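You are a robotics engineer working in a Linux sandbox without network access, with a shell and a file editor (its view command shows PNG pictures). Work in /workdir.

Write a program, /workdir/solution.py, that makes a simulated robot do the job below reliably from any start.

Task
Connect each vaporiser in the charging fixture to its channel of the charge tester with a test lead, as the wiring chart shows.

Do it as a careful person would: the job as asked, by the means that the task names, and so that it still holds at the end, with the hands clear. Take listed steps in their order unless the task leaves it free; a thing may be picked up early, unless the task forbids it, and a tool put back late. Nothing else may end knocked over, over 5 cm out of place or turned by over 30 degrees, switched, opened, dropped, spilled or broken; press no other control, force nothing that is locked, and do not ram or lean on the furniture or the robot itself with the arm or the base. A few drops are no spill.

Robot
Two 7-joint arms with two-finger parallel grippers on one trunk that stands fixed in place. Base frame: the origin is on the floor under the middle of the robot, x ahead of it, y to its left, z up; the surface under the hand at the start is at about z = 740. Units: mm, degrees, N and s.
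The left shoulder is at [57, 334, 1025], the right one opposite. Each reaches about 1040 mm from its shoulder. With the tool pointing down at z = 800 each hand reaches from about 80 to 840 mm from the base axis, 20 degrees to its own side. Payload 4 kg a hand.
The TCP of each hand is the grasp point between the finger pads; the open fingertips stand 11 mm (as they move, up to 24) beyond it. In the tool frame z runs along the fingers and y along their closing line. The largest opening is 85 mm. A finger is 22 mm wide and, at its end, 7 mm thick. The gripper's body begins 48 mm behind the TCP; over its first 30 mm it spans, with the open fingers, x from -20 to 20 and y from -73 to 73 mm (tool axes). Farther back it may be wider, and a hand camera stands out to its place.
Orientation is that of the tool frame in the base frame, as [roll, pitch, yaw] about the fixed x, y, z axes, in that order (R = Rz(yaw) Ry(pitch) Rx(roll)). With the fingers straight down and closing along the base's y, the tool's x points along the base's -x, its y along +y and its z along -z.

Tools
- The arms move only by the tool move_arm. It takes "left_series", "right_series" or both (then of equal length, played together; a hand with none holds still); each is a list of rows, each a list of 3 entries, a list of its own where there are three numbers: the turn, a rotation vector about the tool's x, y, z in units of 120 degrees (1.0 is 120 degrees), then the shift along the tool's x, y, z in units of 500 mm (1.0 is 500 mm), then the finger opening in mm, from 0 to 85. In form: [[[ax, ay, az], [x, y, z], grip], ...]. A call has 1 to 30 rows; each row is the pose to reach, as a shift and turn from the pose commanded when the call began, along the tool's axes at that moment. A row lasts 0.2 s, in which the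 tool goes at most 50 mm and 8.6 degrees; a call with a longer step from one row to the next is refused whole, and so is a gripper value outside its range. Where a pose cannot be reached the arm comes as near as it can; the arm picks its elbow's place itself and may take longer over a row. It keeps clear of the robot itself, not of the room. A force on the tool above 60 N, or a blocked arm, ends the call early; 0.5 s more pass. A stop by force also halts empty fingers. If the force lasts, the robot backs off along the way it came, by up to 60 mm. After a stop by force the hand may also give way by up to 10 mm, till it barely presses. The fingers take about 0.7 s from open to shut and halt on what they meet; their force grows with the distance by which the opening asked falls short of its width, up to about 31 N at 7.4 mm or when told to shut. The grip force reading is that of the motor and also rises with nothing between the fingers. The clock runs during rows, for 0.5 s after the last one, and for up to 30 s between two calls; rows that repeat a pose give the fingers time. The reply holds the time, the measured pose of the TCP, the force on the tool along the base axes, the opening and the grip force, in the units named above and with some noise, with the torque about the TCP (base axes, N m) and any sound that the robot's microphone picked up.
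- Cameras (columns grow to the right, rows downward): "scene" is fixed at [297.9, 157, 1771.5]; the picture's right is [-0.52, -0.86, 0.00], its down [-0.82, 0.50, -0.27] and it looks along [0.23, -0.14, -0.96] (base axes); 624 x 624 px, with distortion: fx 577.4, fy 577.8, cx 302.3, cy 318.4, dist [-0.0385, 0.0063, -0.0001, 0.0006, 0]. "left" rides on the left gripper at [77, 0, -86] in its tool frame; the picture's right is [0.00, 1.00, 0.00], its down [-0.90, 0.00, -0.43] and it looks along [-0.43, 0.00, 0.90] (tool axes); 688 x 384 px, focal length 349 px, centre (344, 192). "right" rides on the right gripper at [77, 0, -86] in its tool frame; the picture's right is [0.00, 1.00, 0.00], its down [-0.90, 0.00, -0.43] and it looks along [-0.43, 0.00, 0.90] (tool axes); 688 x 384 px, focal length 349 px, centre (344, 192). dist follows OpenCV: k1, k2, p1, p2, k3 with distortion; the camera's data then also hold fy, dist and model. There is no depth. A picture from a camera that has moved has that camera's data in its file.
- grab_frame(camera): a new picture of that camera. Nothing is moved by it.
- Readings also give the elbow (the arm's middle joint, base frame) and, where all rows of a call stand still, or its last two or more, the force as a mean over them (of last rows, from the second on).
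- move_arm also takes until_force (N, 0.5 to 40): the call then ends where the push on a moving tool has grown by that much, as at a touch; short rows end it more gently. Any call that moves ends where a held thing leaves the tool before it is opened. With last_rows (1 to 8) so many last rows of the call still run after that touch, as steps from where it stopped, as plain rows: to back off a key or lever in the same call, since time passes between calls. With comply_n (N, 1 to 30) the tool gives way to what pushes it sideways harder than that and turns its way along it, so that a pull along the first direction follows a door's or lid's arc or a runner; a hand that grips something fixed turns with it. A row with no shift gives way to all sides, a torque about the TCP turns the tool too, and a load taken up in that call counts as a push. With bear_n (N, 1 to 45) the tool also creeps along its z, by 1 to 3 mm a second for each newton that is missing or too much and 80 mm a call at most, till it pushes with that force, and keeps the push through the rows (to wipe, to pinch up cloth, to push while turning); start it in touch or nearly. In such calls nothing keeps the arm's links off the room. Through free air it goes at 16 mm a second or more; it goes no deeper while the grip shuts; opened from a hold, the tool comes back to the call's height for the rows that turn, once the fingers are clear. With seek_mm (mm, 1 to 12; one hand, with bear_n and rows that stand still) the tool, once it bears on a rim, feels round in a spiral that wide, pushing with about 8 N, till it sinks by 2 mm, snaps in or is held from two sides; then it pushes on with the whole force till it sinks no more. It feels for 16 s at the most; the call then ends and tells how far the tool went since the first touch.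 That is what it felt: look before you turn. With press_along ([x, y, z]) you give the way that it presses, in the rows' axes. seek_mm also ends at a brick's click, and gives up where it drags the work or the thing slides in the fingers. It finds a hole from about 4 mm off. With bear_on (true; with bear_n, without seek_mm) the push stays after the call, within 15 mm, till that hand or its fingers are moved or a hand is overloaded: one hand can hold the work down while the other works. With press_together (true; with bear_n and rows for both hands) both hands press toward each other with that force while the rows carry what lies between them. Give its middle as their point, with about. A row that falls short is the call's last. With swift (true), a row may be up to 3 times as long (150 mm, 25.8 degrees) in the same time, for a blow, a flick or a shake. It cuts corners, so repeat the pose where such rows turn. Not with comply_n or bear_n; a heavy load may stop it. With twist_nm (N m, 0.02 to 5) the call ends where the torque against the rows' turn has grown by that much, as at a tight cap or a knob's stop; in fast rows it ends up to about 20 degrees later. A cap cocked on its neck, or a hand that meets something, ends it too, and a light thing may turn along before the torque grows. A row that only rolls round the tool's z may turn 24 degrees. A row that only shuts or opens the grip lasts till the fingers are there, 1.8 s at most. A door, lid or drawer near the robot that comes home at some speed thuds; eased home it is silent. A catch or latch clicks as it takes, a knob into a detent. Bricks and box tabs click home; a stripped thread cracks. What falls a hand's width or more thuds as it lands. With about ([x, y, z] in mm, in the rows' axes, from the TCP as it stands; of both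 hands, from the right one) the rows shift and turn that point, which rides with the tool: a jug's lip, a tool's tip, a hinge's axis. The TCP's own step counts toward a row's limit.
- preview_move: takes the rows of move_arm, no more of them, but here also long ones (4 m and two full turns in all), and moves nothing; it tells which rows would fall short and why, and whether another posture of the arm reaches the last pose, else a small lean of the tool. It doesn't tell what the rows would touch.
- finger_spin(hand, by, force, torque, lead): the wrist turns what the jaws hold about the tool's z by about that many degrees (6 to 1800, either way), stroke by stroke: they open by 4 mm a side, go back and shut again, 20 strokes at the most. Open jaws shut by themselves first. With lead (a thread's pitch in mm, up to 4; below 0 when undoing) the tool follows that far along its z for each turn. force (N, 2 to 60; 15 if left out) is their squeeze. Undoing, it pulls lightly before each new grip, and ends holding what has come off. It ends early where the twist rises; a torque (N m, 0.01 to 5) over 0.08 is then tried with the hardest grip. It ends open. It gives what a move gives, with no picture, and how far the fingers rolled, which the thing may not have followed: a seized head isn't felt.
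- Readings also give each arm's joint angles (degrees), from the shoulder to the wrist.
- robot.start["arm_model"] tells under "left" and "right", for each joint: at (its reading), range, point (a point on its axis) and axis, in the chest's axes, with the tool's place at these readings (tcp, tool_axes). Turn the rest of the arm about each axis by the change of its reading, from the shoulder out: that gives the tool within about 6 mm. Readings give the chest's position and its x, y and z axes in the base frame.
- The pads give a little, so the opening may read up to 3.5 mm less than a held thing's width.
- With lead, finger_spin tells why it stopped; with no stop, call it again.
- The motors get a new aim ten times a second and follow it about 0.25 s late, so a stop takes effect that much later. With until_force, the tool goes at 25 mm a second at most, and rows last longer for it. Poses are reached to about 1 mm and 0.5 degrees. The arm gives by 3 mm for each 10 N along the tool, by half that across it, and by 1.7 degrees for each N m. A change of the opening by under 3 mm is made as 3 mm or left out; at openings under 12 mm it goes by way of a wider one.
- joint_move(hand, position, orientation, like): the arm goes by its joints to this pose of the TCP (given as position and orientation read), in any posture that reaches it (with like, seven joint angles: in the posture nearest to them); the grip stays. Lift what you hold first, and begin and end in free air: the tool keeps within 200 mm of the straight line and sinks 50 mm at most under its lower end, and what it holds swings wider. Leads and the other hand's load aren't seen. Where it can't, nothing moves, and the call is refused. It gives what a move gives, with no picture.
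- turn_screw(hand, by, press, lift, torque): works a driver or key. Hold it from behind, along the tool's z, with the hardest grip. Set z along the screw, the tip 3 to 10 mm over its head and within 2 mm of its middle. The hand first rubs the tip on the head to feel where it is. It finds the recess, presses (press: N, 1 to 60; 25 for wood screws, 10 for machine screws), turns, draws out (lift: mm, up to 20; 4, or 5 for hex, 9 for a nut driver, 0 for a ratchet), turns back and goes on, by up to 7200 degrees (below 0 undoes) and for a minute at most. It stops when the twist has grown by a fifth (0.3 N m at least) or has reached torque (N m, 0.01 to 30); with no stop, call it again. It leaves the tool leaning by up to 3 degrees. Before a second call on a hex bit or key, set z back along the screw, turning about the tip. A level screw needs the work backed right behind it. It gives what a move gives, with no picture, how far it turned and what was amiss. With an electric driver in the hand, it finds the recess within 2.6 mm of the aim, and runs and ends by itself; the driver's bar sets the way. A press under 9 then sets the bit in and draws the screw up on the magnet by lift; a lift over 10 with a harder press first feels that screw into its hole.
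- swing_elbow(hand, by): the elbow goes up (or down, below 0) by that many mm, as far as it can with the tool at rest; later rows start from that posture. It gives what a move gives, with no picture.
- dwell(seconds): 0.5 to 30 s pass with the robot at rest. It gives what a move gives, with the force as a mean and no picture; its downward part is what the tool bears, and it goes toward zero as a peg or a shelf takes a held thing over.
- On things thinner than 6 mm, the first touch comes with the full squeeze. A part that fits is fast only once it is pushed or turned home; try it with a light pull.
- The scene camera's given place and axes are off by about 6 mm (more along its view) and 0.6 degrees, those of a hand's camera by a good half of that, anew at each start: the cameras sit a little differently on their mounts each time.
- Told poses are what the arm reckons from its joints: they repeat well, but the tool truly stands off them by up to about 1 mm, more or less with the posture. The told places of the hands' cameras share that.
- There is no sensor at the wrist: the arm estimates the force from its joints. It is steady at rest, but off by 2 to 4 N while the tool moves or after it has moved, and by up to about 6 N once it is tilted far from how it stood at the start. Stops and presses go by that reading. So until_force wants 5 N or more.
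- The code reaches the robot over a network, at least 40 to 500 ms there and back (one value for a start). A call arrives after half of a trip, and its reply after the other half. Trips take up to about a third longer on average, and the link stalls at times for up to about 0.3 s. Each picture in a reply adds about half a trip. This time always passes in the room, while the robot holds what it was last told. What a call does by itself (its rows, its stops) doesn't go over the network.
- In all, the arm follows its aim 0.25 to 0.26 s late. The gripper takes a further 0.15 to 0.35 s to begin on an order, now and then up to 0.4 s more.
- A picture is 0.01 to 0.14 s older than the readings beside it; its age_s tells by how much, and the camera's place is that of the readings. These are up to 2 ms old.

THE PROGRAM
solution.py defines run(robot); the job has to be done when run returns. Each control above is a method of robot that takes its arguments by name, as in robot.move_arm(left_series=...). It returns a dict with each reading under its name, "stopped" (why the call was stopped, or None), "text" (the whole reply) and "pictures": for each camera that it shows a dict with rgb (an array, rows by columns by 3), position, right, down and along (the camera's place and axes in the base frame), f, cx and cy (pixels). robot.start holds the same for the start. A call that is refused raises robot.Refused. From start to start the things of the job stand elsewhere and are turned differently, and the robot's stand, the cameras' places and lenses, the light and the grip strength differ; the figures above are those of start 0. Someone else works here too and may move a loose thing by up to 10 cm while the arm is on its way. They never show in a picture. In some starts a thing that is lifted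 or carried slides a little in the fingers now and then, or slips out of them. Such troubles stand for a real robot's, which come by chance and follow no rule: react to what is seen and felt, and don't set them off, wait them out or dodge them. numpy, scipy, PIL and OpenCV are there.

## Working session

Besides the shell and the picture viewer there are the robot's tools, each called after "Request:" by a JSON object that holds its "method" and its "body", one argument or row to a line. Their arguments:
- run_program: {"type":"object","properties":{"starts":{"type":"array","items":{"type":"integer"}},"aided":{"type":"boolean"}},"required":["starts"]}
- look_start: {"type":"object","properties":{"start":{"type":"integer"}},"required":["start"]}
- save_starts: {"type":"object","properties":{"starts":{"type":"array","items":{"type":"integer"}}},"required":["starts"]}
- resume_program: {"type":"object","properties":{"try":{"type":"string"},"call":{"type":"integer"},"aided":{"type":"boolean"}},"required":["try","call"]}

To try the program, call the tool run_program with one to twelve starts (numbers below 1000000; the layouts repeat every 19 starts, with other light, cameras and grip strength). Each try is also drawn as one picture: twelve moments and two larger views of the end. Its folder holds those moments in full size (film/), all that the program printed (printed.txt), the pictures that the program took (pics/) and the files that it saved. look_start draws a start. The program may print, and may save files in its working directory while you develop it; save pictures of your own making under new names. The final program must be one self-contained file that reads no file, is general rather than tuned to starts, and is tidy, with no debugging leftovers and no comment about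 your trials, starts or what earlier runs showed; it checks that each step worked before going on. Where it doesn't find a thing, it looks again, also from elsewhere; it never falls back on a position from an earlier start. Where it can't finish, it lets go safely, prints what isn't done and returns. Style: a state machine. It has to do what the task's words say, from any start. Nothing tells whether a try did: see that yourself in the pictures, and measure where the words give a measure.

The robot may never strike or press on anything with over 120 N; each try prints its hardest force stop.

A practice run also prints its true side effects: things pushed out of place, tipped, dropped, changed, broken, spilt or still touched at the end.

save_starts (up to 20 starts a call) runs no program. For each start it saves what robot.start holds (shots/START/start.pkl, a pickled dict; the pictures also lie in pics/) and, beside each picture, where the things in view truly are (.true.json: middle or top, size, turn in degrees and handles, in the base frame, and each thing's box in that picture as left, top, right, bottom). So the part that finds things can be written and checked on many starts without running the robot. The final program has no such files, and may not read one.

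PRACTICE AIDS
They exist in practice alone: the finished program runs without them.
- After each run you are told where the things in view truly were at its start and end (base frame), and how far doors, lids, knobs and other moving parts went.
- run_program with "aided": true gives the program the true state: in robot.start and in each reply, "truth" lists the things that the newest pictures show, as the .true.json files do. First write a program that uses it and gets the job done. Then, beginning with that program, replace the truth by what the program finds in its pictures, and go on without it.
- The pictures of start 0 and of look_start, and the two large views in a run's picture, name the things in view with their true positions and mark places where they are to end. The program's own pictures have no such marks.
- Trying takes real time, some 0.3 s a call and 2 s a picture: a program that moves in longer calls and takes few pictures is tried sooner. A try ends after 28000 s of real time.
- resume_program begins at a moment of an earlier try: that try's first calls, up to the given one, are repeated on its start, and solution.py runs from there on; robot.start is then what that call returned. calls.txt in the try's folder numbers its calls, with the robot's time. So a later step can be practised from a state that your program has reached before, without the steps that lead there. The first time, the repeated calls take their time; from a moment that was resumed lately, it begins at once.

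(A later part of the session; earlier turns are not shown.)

View /workdir/v/scene0.png

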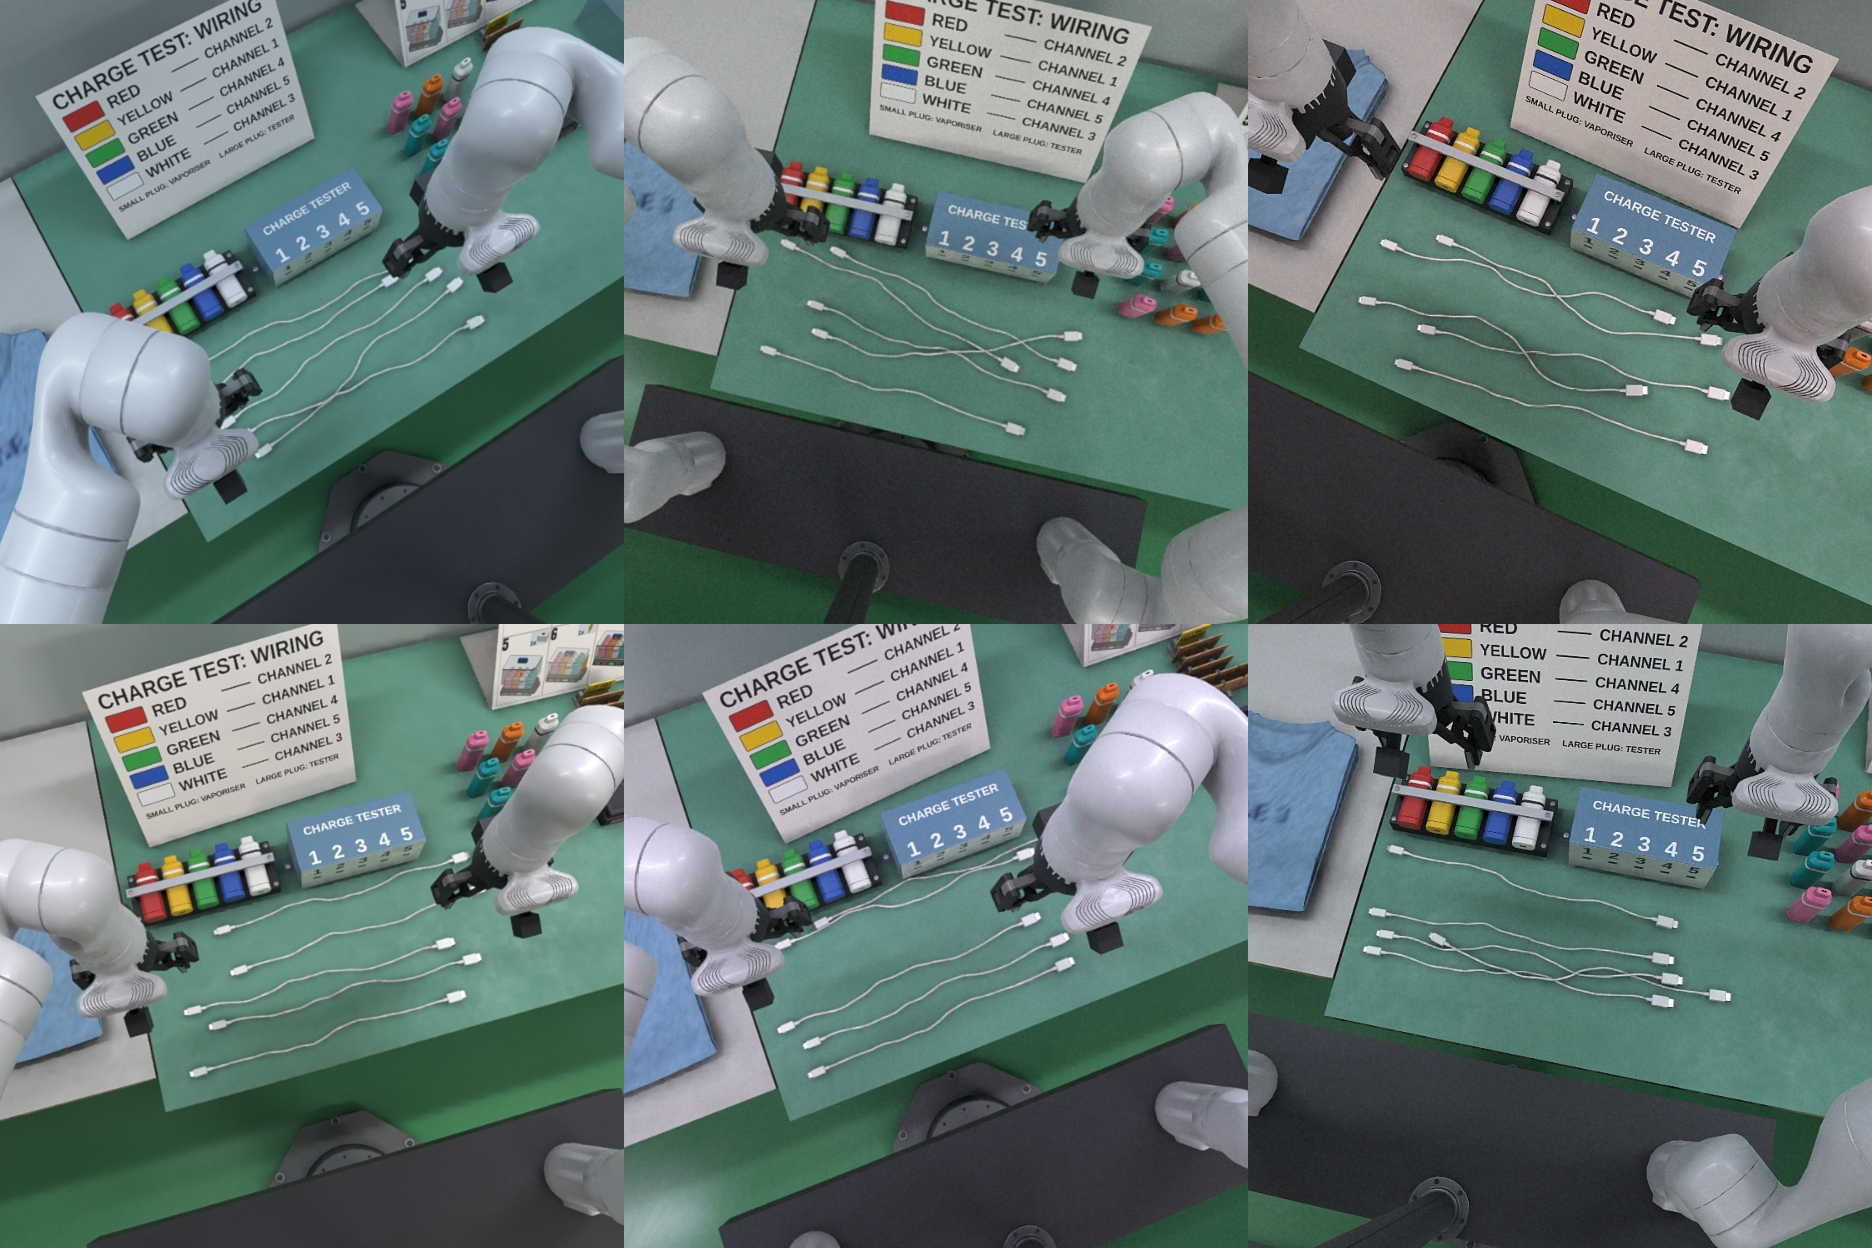

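View /workdir/v/hand0.png

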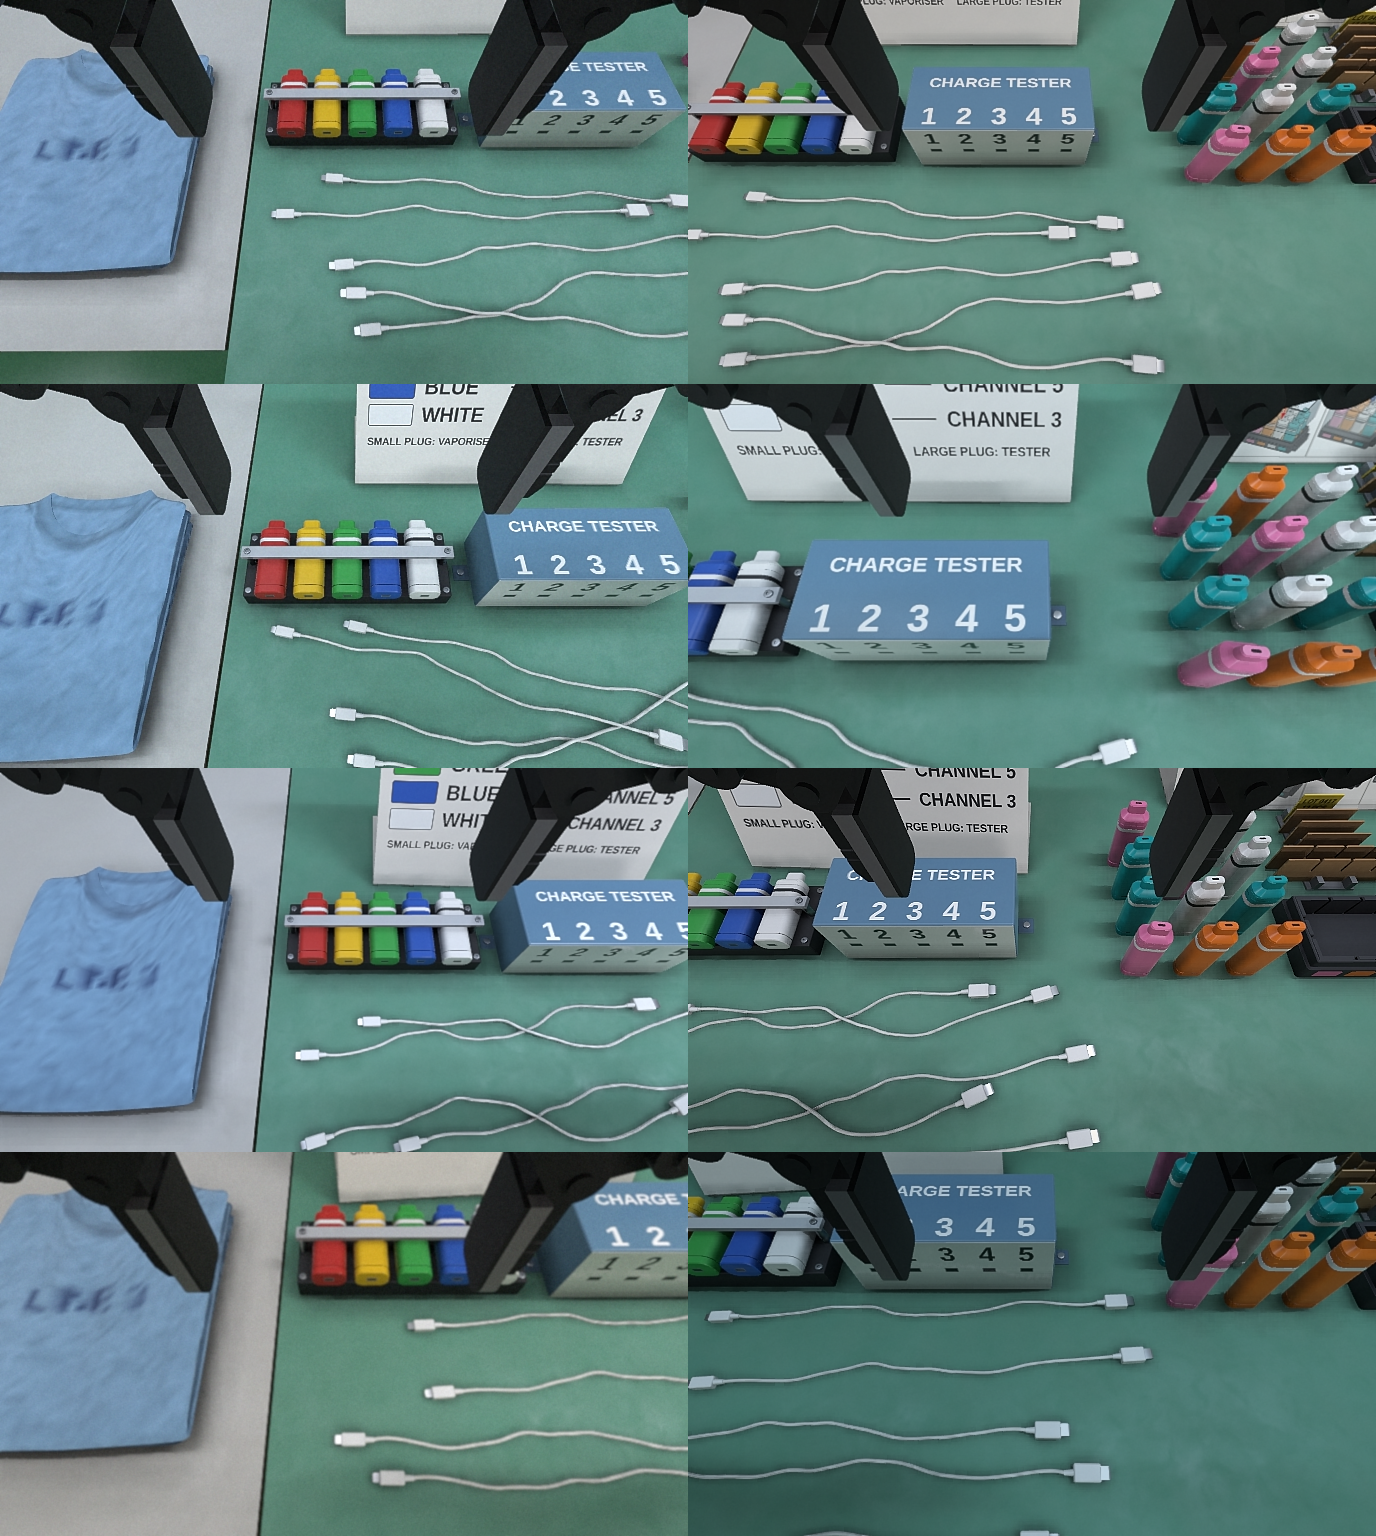

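View /workdir/v/scene6.png

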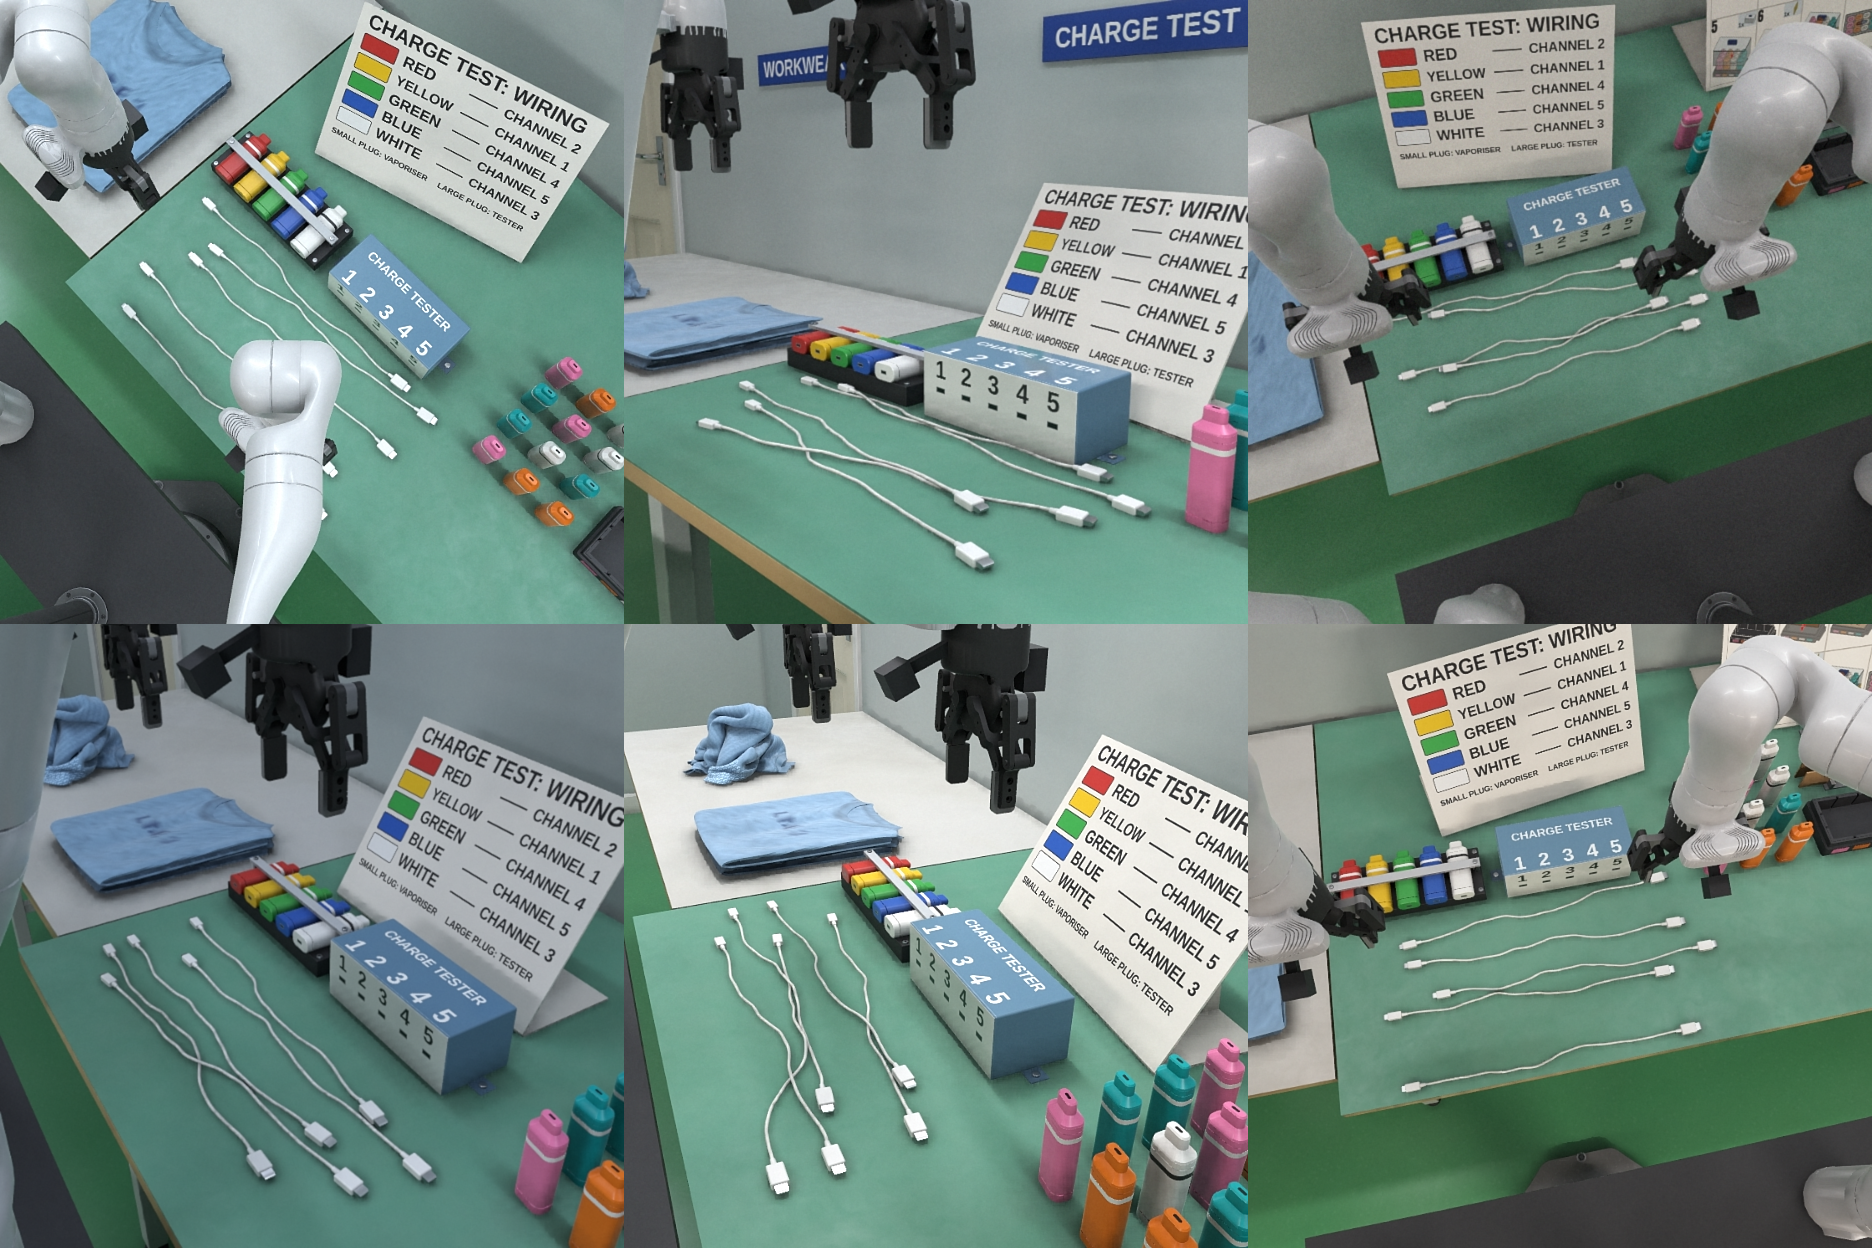

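View /workdir/v/scene12.png

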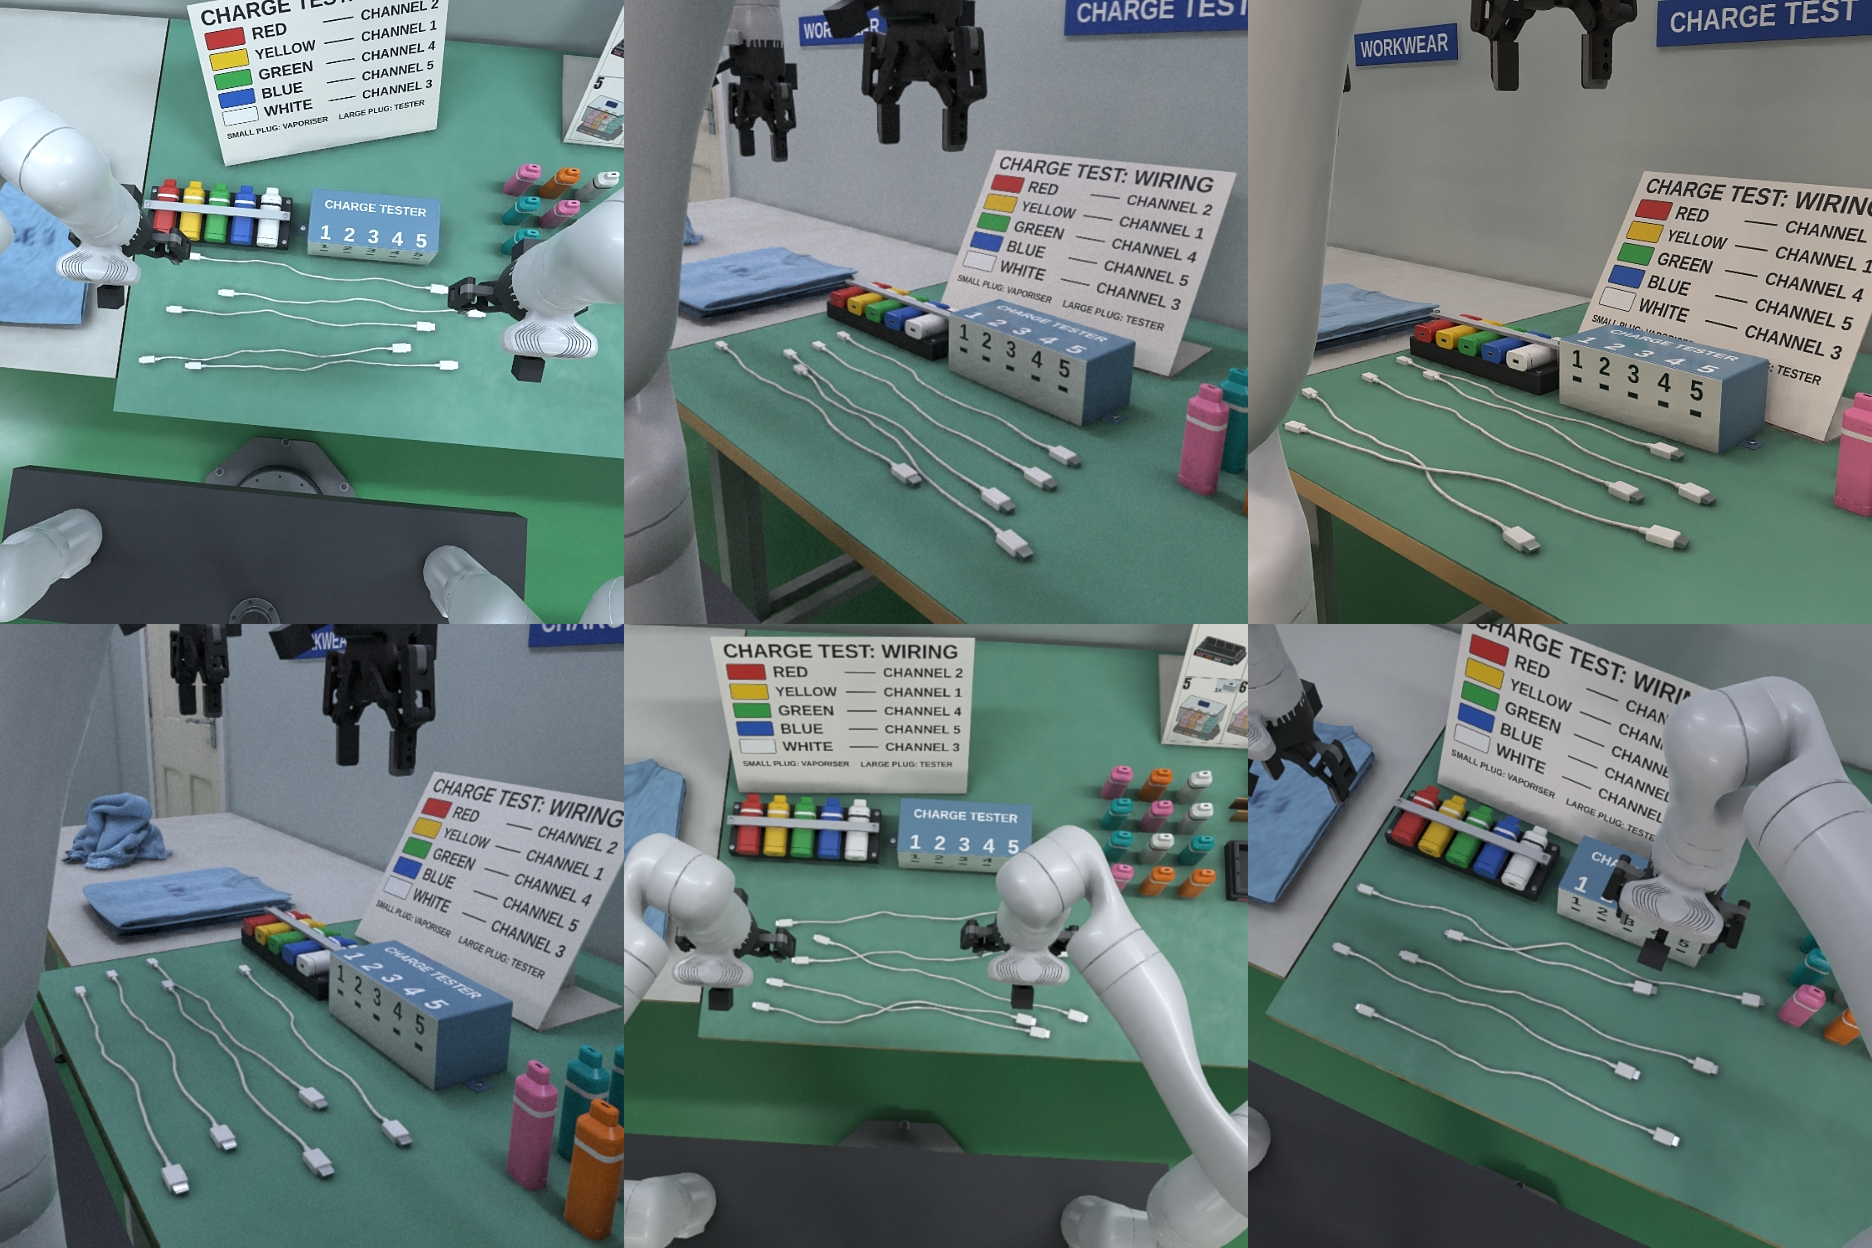

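```bash
cd /workdir; python3 -c "
import json,pickle
for s in range(19):
    d=pickle.load(open(f'shots/{s}/start.pkl','rb'))
    t=json.load(open(f'shots/{s}/pics/000_scene.true.json'))['things']
    print(s,d['left_position'],d['right_position'],d['left_orientation'],d['right_orientation'],d['chest position'],d['pictures']['scene']['position'])
    for x in t:
        if x['name']=='small plug': print('    S',x['centre'],x['yaw'],x['tilt'],end='')
        elif x['name']=='large plug': print('  L',x['centre'],x['yaw'],x['tilt'])
        elif x['name']!='test lead': print('   ',x['name'],x['centre'],x.get('yaw'))
"
```

```text
0 [405.5, 217.7, 1088.5] [441.6, -129.3, 1081.0] [-179.9, 0.0, -180.0] [179.9, -0.1, 179.8] [-0.0, -0.0, 1024.7] [ 297.9  157.  1771.5]
    S [362.0, 185.0, 744.0] 5.0 90  L [435.0, -266.0, 744.0] -171.0 90
    S [403.0, 200.0, 744.0] 0.0 90  L [357.0, -256.0, 744.0] 174.0 90
    S [437.0, 214.0, 744.0] 4.0 90  L [473.0, -244.0, 744.0] -176.0 90
    S [504.0, 291.0, 744.0] 0.0 90  L [506.0, -169.0, 744.0] -180.0 90
    S [556.0, 227.0, 744.0] -5.0 90  L [519.0, -231.0, 744.0] 175.0 90
    pink vaporiser [592.0, -365.0, 795.0] -96.0
1 [419.2, 189.4, 1097.7] [508.4, -192.2, 1026.8] [-180.0, 0.0, 180.0] [180.0, 0.0, 180.0] [0.1, -0.1, 1024.8] [ 265.5  -32.  1793.5]
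    S [273.0, 254.0, 744.0] -5.0 90  L [236.0, -204.0, 744.0] 175.0 90
    S [372.0, 191.0, 744.0] -5.0 90  L [310.0, -263.0, 744.0] 172.0 90
    S [324.0, 170.0, 744.0] -7.0 90  L [421.0, -272.0, 745.0] -166.0 89
    S [471.0, 269.0, 744.0] -12.0 90  L [346.0, -171.0, 745.0] 163.0 87
    S [478.0, 175.0, 744.0] -14.0 90  L [369.0, -271.0, 744.0] 172.0 90
    pink vaporiser [492.0, -365.0, 795.0] -96.0
2 [437.3, 141.2, 1109.9] [433.0, -329.4, 1074.8] [-179.9, 0.1, 179.9] [-180.0, 0.1, 179.9] [0.1, -0.1, 1024.7] [ 235.8 -189.5 1744.5]
    S [276.0, 76.0, 744.0] 8.0 90  L [341.0, -379.0, 744.0] -172.0 90
    S [341.0, 68.0, 744.0] 12.0 90  L [430.0, -382.0, 744.0] -169.0 90
    S [344.0, 176.0, 744.0] 16.0 90  L [383.0, -264.0, 744.0] -156.0 90
    S [485.0, 106.0, 744.0] 1.0 90  L [504.0, -342.0, 744.0] -163.0 90
    S [441.0, 187.0, 744.0] 2.0 90  L [508.0, -261.0, 744.0] -177.0 90
    pink vaporiser [542.0, -465.0, 795.0] -96.0
3 [497.0, 219.9, 1016.7] [489.2, -236.9, 1013.4] [180.0, 0.0, 180.0] [180.0, 0.1, -180.0] [-0.0, 0.1, 1024.7] [ 286.5   63.1 1760.2]
    S [382.0, 223.0, 744.0] 1.0 90  L [389.0, -237.0, 744.0] -179.0 90
    S [451.0, 173.0, 744.0] -1.0 90  L [446.0, -287.0, 744.0] 179.0 90
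    S [487.0, 209.0, 744.0] 0.0 90  L [486.0, -250.0, 744.0] 180.0 90
    S [536.0, 113.0, 744.0] 4.0 90  L [568.0, -345.0, 744.0] -176.0 90
    S [617.0, 125.0, 744.0] 2.0 90  L [637.0, -334.0, 744.0] -178.0 90
    pink vaporiser [642.0, -415.0, 795.0] -96.0
4 [511.3, 184.2, 1042.4] [431.3, -159.0, 1113.3] [-179.9, 0.0, -179.9] [180.0, 0.0, 180.0] [0.0, -0.1, 1024.8] [ 317.1   38.  1769.5]
    S [343.0, 221.0, 744.0] 2.0 90  L [361.0, -238.0, 744.0] -178.0 90
    S [392.0, 213.0, 744.0] 2.0 90  L [404.0, -247.0, 744.0] -179.0 90
    S [433.0, 245.0, 744.0] 3.0 90  L [456.0, -214.0, 744.0] -177.0 90
    S [583.0, 130.0, 746.0] 7.0 90  L [592.0, -329.0, 744.0] -177.0 90
    S [571.0, 205.0, 744.0] 1.0 90  L [570.0, -253.0, 744.0] 179.0 90
    folded work shirt [616.0, 508.0, 769.0] -89.0
5 [453.9, 71.4, 1108.0] [460.2, -288.8, 1066.1] [-180.0, 0.0, -180.0] [-180.0, 0.0, 180.0] [-0.0, 0.0, 1024.9] [  81.7 -143.  1729.1]
    S [336.0, 97.0, 745.0] -18.0 87  L [333.0, -352.0, 744.0] -177.0 90
    S [298.0, 194.0, 744.0] 1.0 90  L [307.0, -265.0, 744.0] -179.0 90
    S [328.0, 181.0, 744.0] 1.0 90  L [344.0, -275.0, 745.0] -177.0 87
    S [362.0, 204.0, 744.0] 2.0 90  L [374.0, -256.0, 744.0] -178.0 90
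    S [474.0, 205.0, 744.0] -5.0 90  L [437.0, -253.0, 744.0] 175.0 90
    pink vaporiser [492.0, -465.0, 795.0] -96.0
6 [427.4, 336.5, 1118.5] [374.1, -39.3, 1025.1] [180.0, 0.1, -179.9] [-180.0, 0.0, -180.0] [-0.1, 0.0, 1024.7] [ 291.9 -155.6 2107. ]
    S [329.0, 323.0, 744.0] 0.0 90  L [331.0, -137.0, 744.0] -180.0 90
    S [401.0, 360.0, 744.0] -1.0 90  L [391.0, -100.0, 744.0] 179.0 90
    S [475.0, 313.0, 744.0] 1.0 90  L [481.0, -147.0, 744.0] -179.0 90
    S [513.0, 301.0, 744.0] 7.0 90  L [568.0, -155.0, 744.0] -169.0 90
    S [563.0, 375.0, 744.0] 1.0 90  L [576.0, -85.0, 744.0] -174.0 90
    pink vaporiser [592.0, -265.0, 795.0] -96.0
7 [477.8, 258.9, 1049.5] [440.4, -130.8, 1079.1] [-179.8, 0.1, -179.9] [-180.0, -0.1, -179.9] [-0.0, 0.1, 1024.8] [   8.1 -618.8 1081.8]
    S [520.0, 240.0, 744.0] -2.0 90  L [447.0, -211.0, 744.0] 170.0 90
    S [445.0, 217.0, 744.0] 16.0 90  L [562.0, -227.0, 744.0] -167.0 90
    S [646.0, 209.0, 746.0] -6.0 88  L [617.0, -249.0, 744.0] 177.0 90
    S [557.0, 316.0, 744.0] -5.0 90  L [517.0, -141.0, 745.0] 174.0 87
    S [632.0, 275.0, 744.0] 3.0 90  L [654.0, -183.0, 744.0] -177.0 90
    pink vaporiser [642.0, -315.0, 795.0] -96.0
8 [423.8, 340.2, 1089.2] [374.8, -34.3, 1084.9] [-180.0, 0.1, 180.0] [-180.0, 0.0, 180.0] [-0.1, 0.1, 1024.7] [ 152.   210.  1718.5]
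    S [459.0, 296.0, 746.0] -7.0 91  L [448.0, -159.0, 744.0] 179.0 90
    S [399.0, 332.0, 744.0] 1.0 90  L [408.0, -128.0, 744.0] -179.0 90
    S [562.0, 293.0, 744.0] -7.0 90  L [506.0, -163.0, 744.0] 173.0 90
    S [468.0, 368.0, 744.0] -1.0 90  L [464.0, -89.0, 745.0] -177.0 89
    S [577.0, 395.0, 744.0] -3.0 90  L [554.0, -64.0, 744.0] 177.0 90
    pink vaporiser [592.0, -265.0, 795.0] -96.0
9 [417.3, 192.5, 1081.5] [411.7, -204.7, 1116.8] [179.9, -0.1, -179.9] [-180.0, 0.1, 180.0] [0.1, 0.3, 1024.8] [ 101.2 -733.5 1350.3]
    S [318.0, 144.0, 744.0] 11.0 90  L [401.0, -307.0, 744.0] -170.0 90
    S [343.0, 214.0, 744.0] -1.0 90  L [338.0, -242.0, 744.0] -180.0 90
    S [382.0, 220.0, 744.0] 1.0 90  L [409.0, -239.0, 744.0] -167.0 90
    S [430.0, 131.0, 744.0] 5.0 90  L [470.0, -327.0, 744.0] -175.0 90
    S [481.0, 218.0, 744.0] -1.0 90  L [475.0, -242.0, 744.0] 179.0 90
    pink vaporiser [542.0, -415.0, 795.0] -96.0
10 [440.3, 133.7, 1067.5] [498.8, -215.2, 1059.5] [-179.9, 0.1, -180.0] [179.9, -0.1, 179.9] [-0.1, -0.1, 1024.7] [ 181.4 -811.1 1276.4]
    S [368.0, 130.0, 744.0] -8.0 90  L [260.0, -306.0, 744.0] 179.0 90
    S [291.0, 153.0, 744.0] 3.0 90  L [314.0, -304.0, 744.0] 180.0 90
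    S [326.0, 237.0, 744.0] 1.0 90  L [332.0, -220.0, 744.0] 172.0 90
    S [461.0, 161.0, 744.0] -8.0 90  L [403.0, -294.0, 744.0] 176.0 90
    S [387.0, 239.0, 744.0] 4.0 90  L [421.0, -219.0, 744.0] -177.0 90
    pink vaporiser [492.0, -415.0, 795.0] -96.0
11 [463.0, 284.4, 1101.6] [519.9, -158.0, 1020.6] [-180.0, 0.0, -180.0] [-179.9, -0.1, 179.9] [0.1, 0.1, 1024.8] [ 175.8   91.1 1739.2]
    S [354.0, 275.0, 744.0] 1.0 90  L [360.0, -185.0, 744.0] -179.0 90
    S [562.0, 248.0, 744.0] -1.0 90  L [550.0, -212.0, 744.0] 179.0 90
    S [499.0, 206.0, 744.0] 0.0 90  L [496.0, -254.0, 744.0] 180.0 90
    S [477.0, 291.0, 744.0] -1.0 90  L [466.0, -168.0, 744.0] 179.0 90
    S [600.0, 252.0, 744.0] 5.0 90  L [642.0, -206.0, 744.0] -175.0 90
    pink vaporiser [642.0, -315.0, 795.0] -96.0
12 [509.6, 189.2, 1026.3] [465.1, -282.4, 1089.6] [-180.0, 0.0, -180.0] [179.9, 0.2, 179.9] [-0.0, 0.0, 1024.8] [ 317.9  -56.4 1788.4]
    S [378.0, 154.0, 744.0] 5.0 90  L [422.0, -303.0, 744.0] -175.0 90
    S [519.0, 109.0, 744.0] 1.0 90  L [524.0, -350.0, 744.0] -179.0 90
    S [381.0, 241.0, 744.0] 10.0 90  L [445.0, -215.0, 744.0] -172.0 90
    S [479.0, 203.0, 744.0] 1.0 90  L [489.0, -257.0, 744.0] -179.0 90
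    S [583.0, 181.0, 744.0] -3.0 90  L [562.0, -278.0, 744.0] 177.0 90
    pink vaporiser [592.0, -415.0, 795.0] -96.0
13 [489.1, 236.4, 1026.8] [423.2, -181.2, 1077.6] [180.0, 0.0, -179.9] [180.0, 0.2, -180.0] [-0.1, -0.2, 1024.7] [ -38.7 -703.9 1138.3]
    S [469.0, 156.0, 744.0] -6.0 90  L [418.0, -300.0, 744.0] 174.0 90
    S [408.0, 253.0, 744.0] -3.0 90  L [381.0, -206.0, 744.0] 175.0 90
    S [449.0, 97.0, 744.0] -9.0 90  L [377.0, -357.0, 744.0] 171.0 90
    S [519.0, 156.0, 744.0] -5.0 90  L [479.0, -302.0, 744.0] 175.0 90
    S [572.0, 168.0, 744.0] -5.0 90  L [534.0, -290.0, 744.0] 175.0 90
    folded work shirt [615.0, 508.0, 769.0] -89.0
14 [424.6, 177.0, 1078.7] [422.3, -181.6, 1120.8] [180.0, 0.0, 180.0] [179.9, 0.0, 179.9] [0.2, -0.1, 1024.9] [ -42.6 -619.1 1101.3]
    S [389.0, 181.0, 744.0] 11.0 90  L [472.0, -269.0, 744.0] -170.0 90
    S [461.0, 271.0, 744.0] -9.0 90  L [387.0, -182.0, 744.0] 171.0 90
    S [613.0, 213.0, 744.0] -7.0 90  L [559.0, -243.0, 744.0] 173.0 90
    S [551.0, 267.0, 744.0] -4.0 90  L [517.0, -192.0, 744.0] 176.0 90
    S [629.0, 294.0, 744.0] -1.0 90  L [620.0, -165.0, 744.0] 179.0 90
    pink vaporiser [642.0, -365.0, 795.0] -96.0
15 [403.7, 220.7, 1119.2] [442.1, -126.8, 1083.4] [-179.9, 0.1, 180.0] [-180.0, 0.0, -179.9] [0.0, -0.1, 1024.9] [  66.7 -718.6 1141.7]
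    S [232.0, 280.0, 744.0] -2.0 90  L [218.0, -180.0, 744.0] 178.0 90
    S [286.0, 320.0, 744.0] -1.0 90  L [278.0, -139.0, 744.0] 179.0 90
    S [346.0, 245.0, 744.0] -1.0 90  L [338.0, -215.0, 744.0] 179.0 90
    S [353.0, 343.0, 744.0] 4.0 90  L [385.0, -116.0, 744.0] -176.0 90
    S [466.0, 250.0, 744.0] -5.0 90  L [427.0, -208.0, 744.0] 175.0 90
    pink vaporiser [492.0, -315.0, 795.0] -96.0
16 [412.8, 202.0, 1076.9] [432.1, -157.1, 1095.5] [-180.0, 0.1, 180.0] [179.9, 0.1, -179.9] [-0.1, 0.1, 1024.8] [ 182.7  -44.1 2143.1]
    S [433.0, 218.0, 744.0] -8.0 90  L [372.0, -238.0, 744.0] 173.0 90
    S [390.0, 238.0, 744.0] -9.0 90  L [393.0, -214.0, 744.0] 168.0 90
    S [514.0, 143.0, 744.0] -16.0 88  L [404.0, -303.0, 744.0] 166.0 90
    S [541.0, 212.0, 744.0] 6.0 90  L [592.0, -245.0, 744.0] -174.0 90
    S [476.0, 177.0, 744.0] 4.0 90  L [516.0, -281.0, 744.0] -175.0 90
    pink vaporiser [642.0, -365.0, 795.0] -96.0
17 [464.3, 369.3, 1023.1] [448.9, -99.6, 1037.5] [-179.9, 0.0, 180.0] [-180.0, 0.0, 180.0] [-0.2, 0.1, 1024.8] [  82.4 -104.4 1736.9]
    S [296.0, 259.0, 744.0] 1.0 90  L [302.0, -201.0, 744.0] -179.0 90
    S [367.0, 341.0, 744.0] 0.0 90  L [366.0, -119.0, 744.0] 180.0 90
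    S [397.0, 241.0, 744.0] 3.0 90  L [418.0, -219.0, 744.0] -177.0 90
    S [457.0, 194.0, 744.0] 6.0 90  L [541.0, -252.0, 744.0] -170.0 90
    S [471.0, 359.0, 744.0] 3.0 90  L [494.0, -98.0, 744.0] -171.0 90
    pink vaporiser [542.0, -315.0, 795.0] -96.0
18 [492.6, 229.7, 1046.9] [508.8, -190.0, 1016.3] [180.0, 0.0, 180.0] [180.0, 0.0, -180.0] [-0.1, 0.1, 1024.7] [ 356.4   88.8 1765.3]
    S [423.0, 259.0, 744.0] -1.0 90  L [417.0, -201.0, 744.0] 179.0 90
    S [667.0, 76.0, 794.0] -34.0 110  L [538.0, -348.0, 744.0] 173.0 90
    S [480.0, 164.0, 744.0] -3.0 90  L [454.0, -295.0, 744.0] 177.0 90
    S [551.0, 158.0, 744.0] 4.0 90  L [589.0, -295.0, 744.0] 179.0 90
    S [629.0, 258.0, 744.0] -2.0 90  L [606.0, -200.0, 744.0] 178.0 90
    pink vaporiser [642.0, -415.0, 795.0] -96.0
```

```bash
cd /workdir; python3 -c "
from PIL import Image
W=Image.new('RGB',(624*2+688,1248))
W.paste(Image.open('shots/18/pics/000_scene.png').resize((1248,1248),Image.BICUBIC),(0,0))
W.paste(Image.open('shots/18/pics/000_left.png').rotate(180),(1248,0))
W.paste(Image.open('shots/18/pics/000_right.png').rotate(180),(1248,384))
W.save('v/a.png')
"
```

```text
(no output)
```

View /workdir/v/a.png

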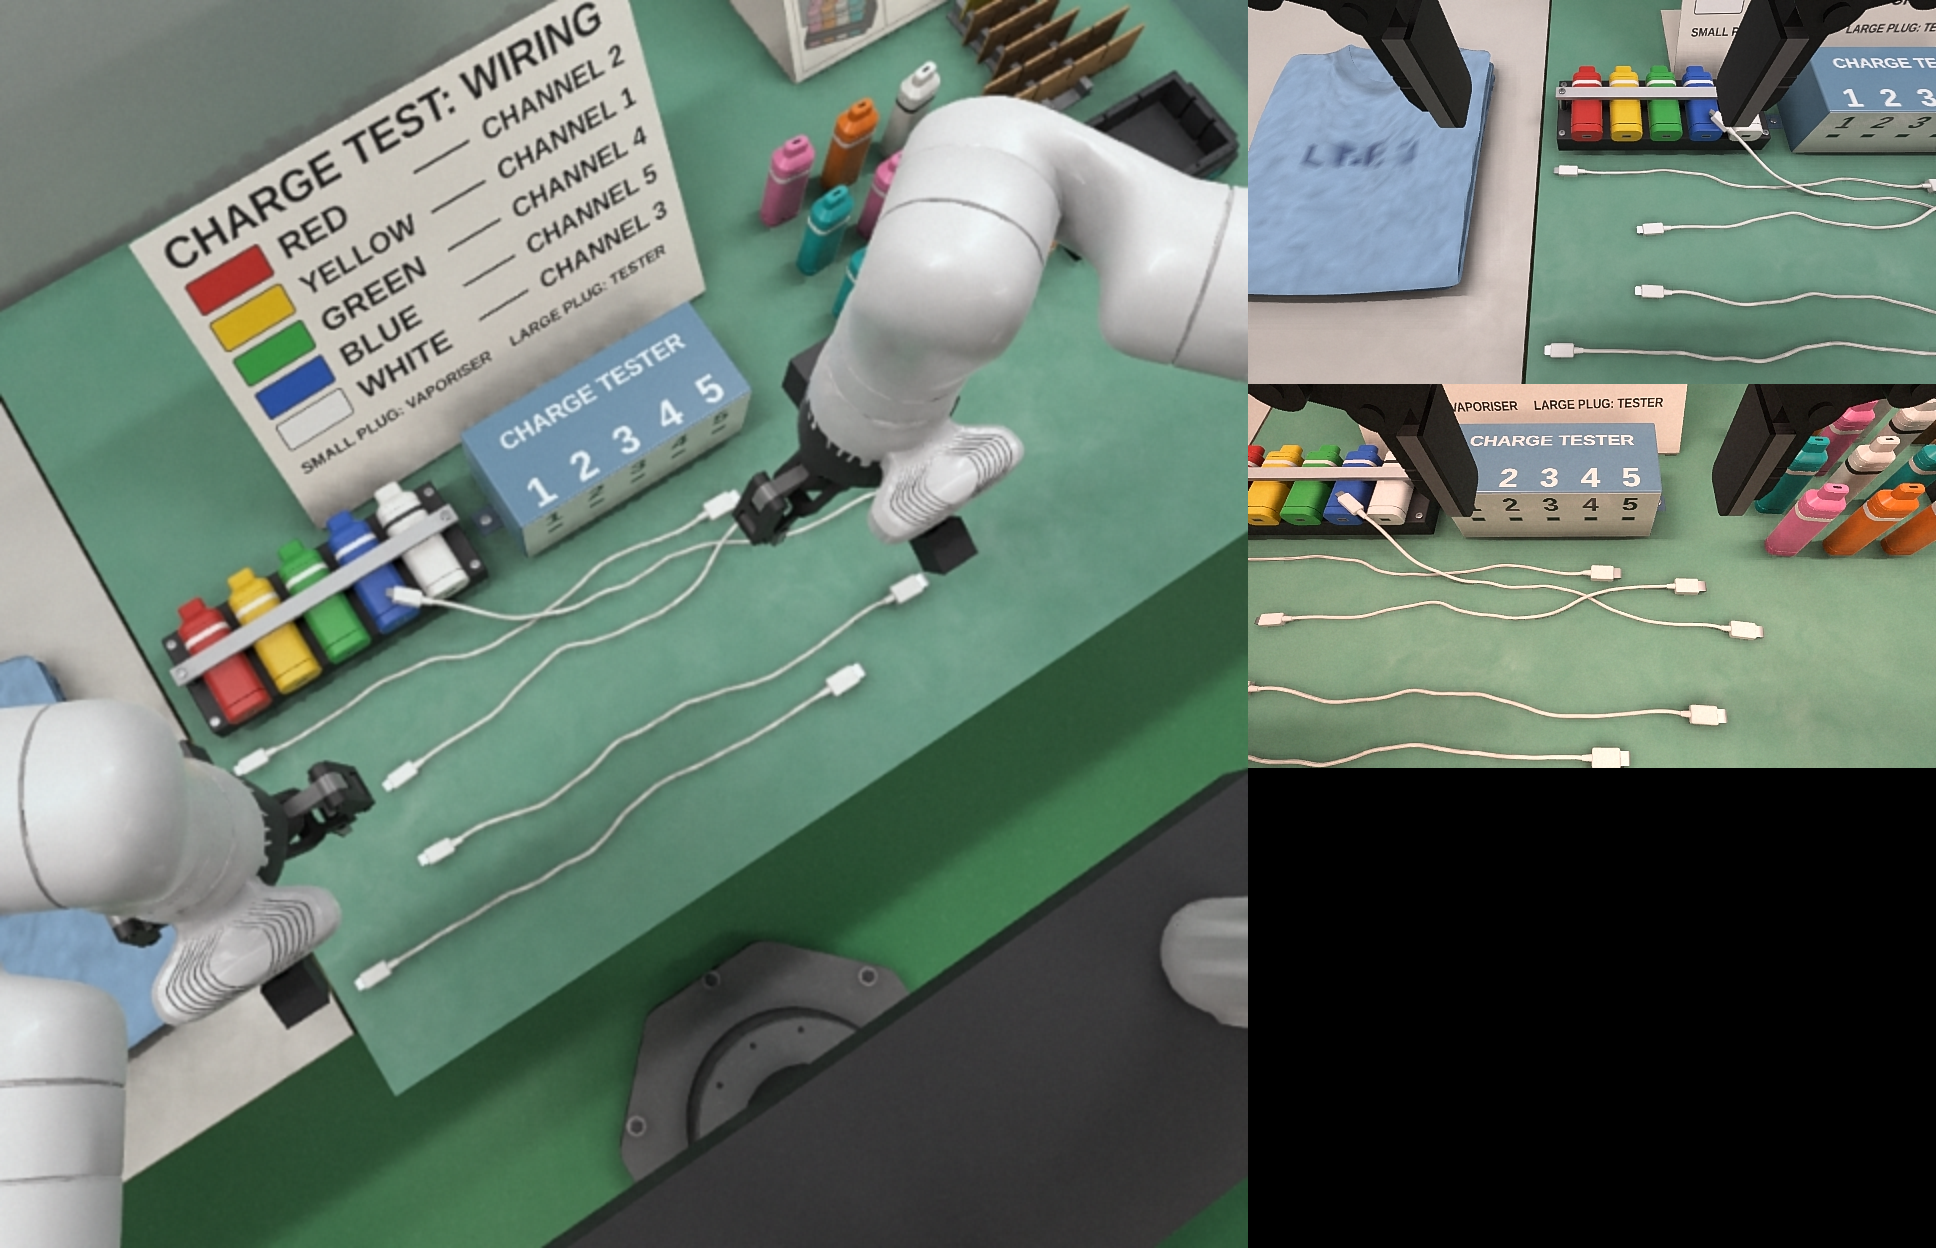

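Request:
{"method": "save_starts", "body": {
  "starts": [19,20,21,22,23,24,25,26,27,28,29,30,31,32,33,34,35,36,37]
}}

```text
shots/19: start.pkl, pics/000_scene.true.json, pics/000_right.true.json, pics/000_left.true.json
shots/20: start.pkl, pics/000_scene.true.json, pics/000_right.true.json, pics/000_left.true.json
shots/21: start.pkl, pics/000_scene.true.json, pics/000_right.true.json, pics/000_left.true.json
shots/22: start.pkl, pics/000_scene.true.json, pics/000_right.true.json, pics/000_left.true.json
shots/23: start.pkl, pics/000_scene.true.json, pics/000_right.true.json, pics/000_left.true.json
shots/24: start.pkl, pics/000_scene.true.json, pics/000_right.true.json, pics/000_left.true.json
shots/25: start.pkl, pics/000_scene.true.json, pics/000_right.true.json, pics/000_left.true.json
shots/26: start.pkl, pics/000_scene.true.json, pics/000_right.true.json, pics/000_left.true.json
shots/27: start.pkl, pics/000_scene.true.json, pics/000_right.true.json, pics/000_left.true.json
shots/28: start.pkl, pics/000_scene.true.json, pics/000_right.true.json, pics/000_left.true.json
shots/29: start.pkl, pics/000_scene.true.json, pics/000_right.true.json, pics/000_left.true.json
shots/30: start.pkl, pics/000_scene.true.json, pics/000_right.true.json, pics/000_left.true.json
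shots/31: start.pkl, pics/000_scene.true.json, pics/000_right.true.json, pics/000_left.true.json
shots/32: start.pkl, pics/000_scene.true.json, pics/000_right.true.json, pics/000_left.true.json
shots/33: start.pkl, pics/000_scene.true.json, pics/000_right.true.json, pics/000_left.true.json
shots/34: start.pkl, pics/000_scene.true.json, pics/000_right.true.json, pics/000_left.true.json
shots/35: start.pkl, pics/000_scene.true.json, pics/000_right.true.json, pics/000_left.true.json
shots/36: start.pkl, pics/000_scene.true.json, pics/000_right.true.json, pics/000_left.true.json
shots/37: start.pkl, pics/000_scene.true.json, pics/000_right.true.json, pics/000_left.true.json
```

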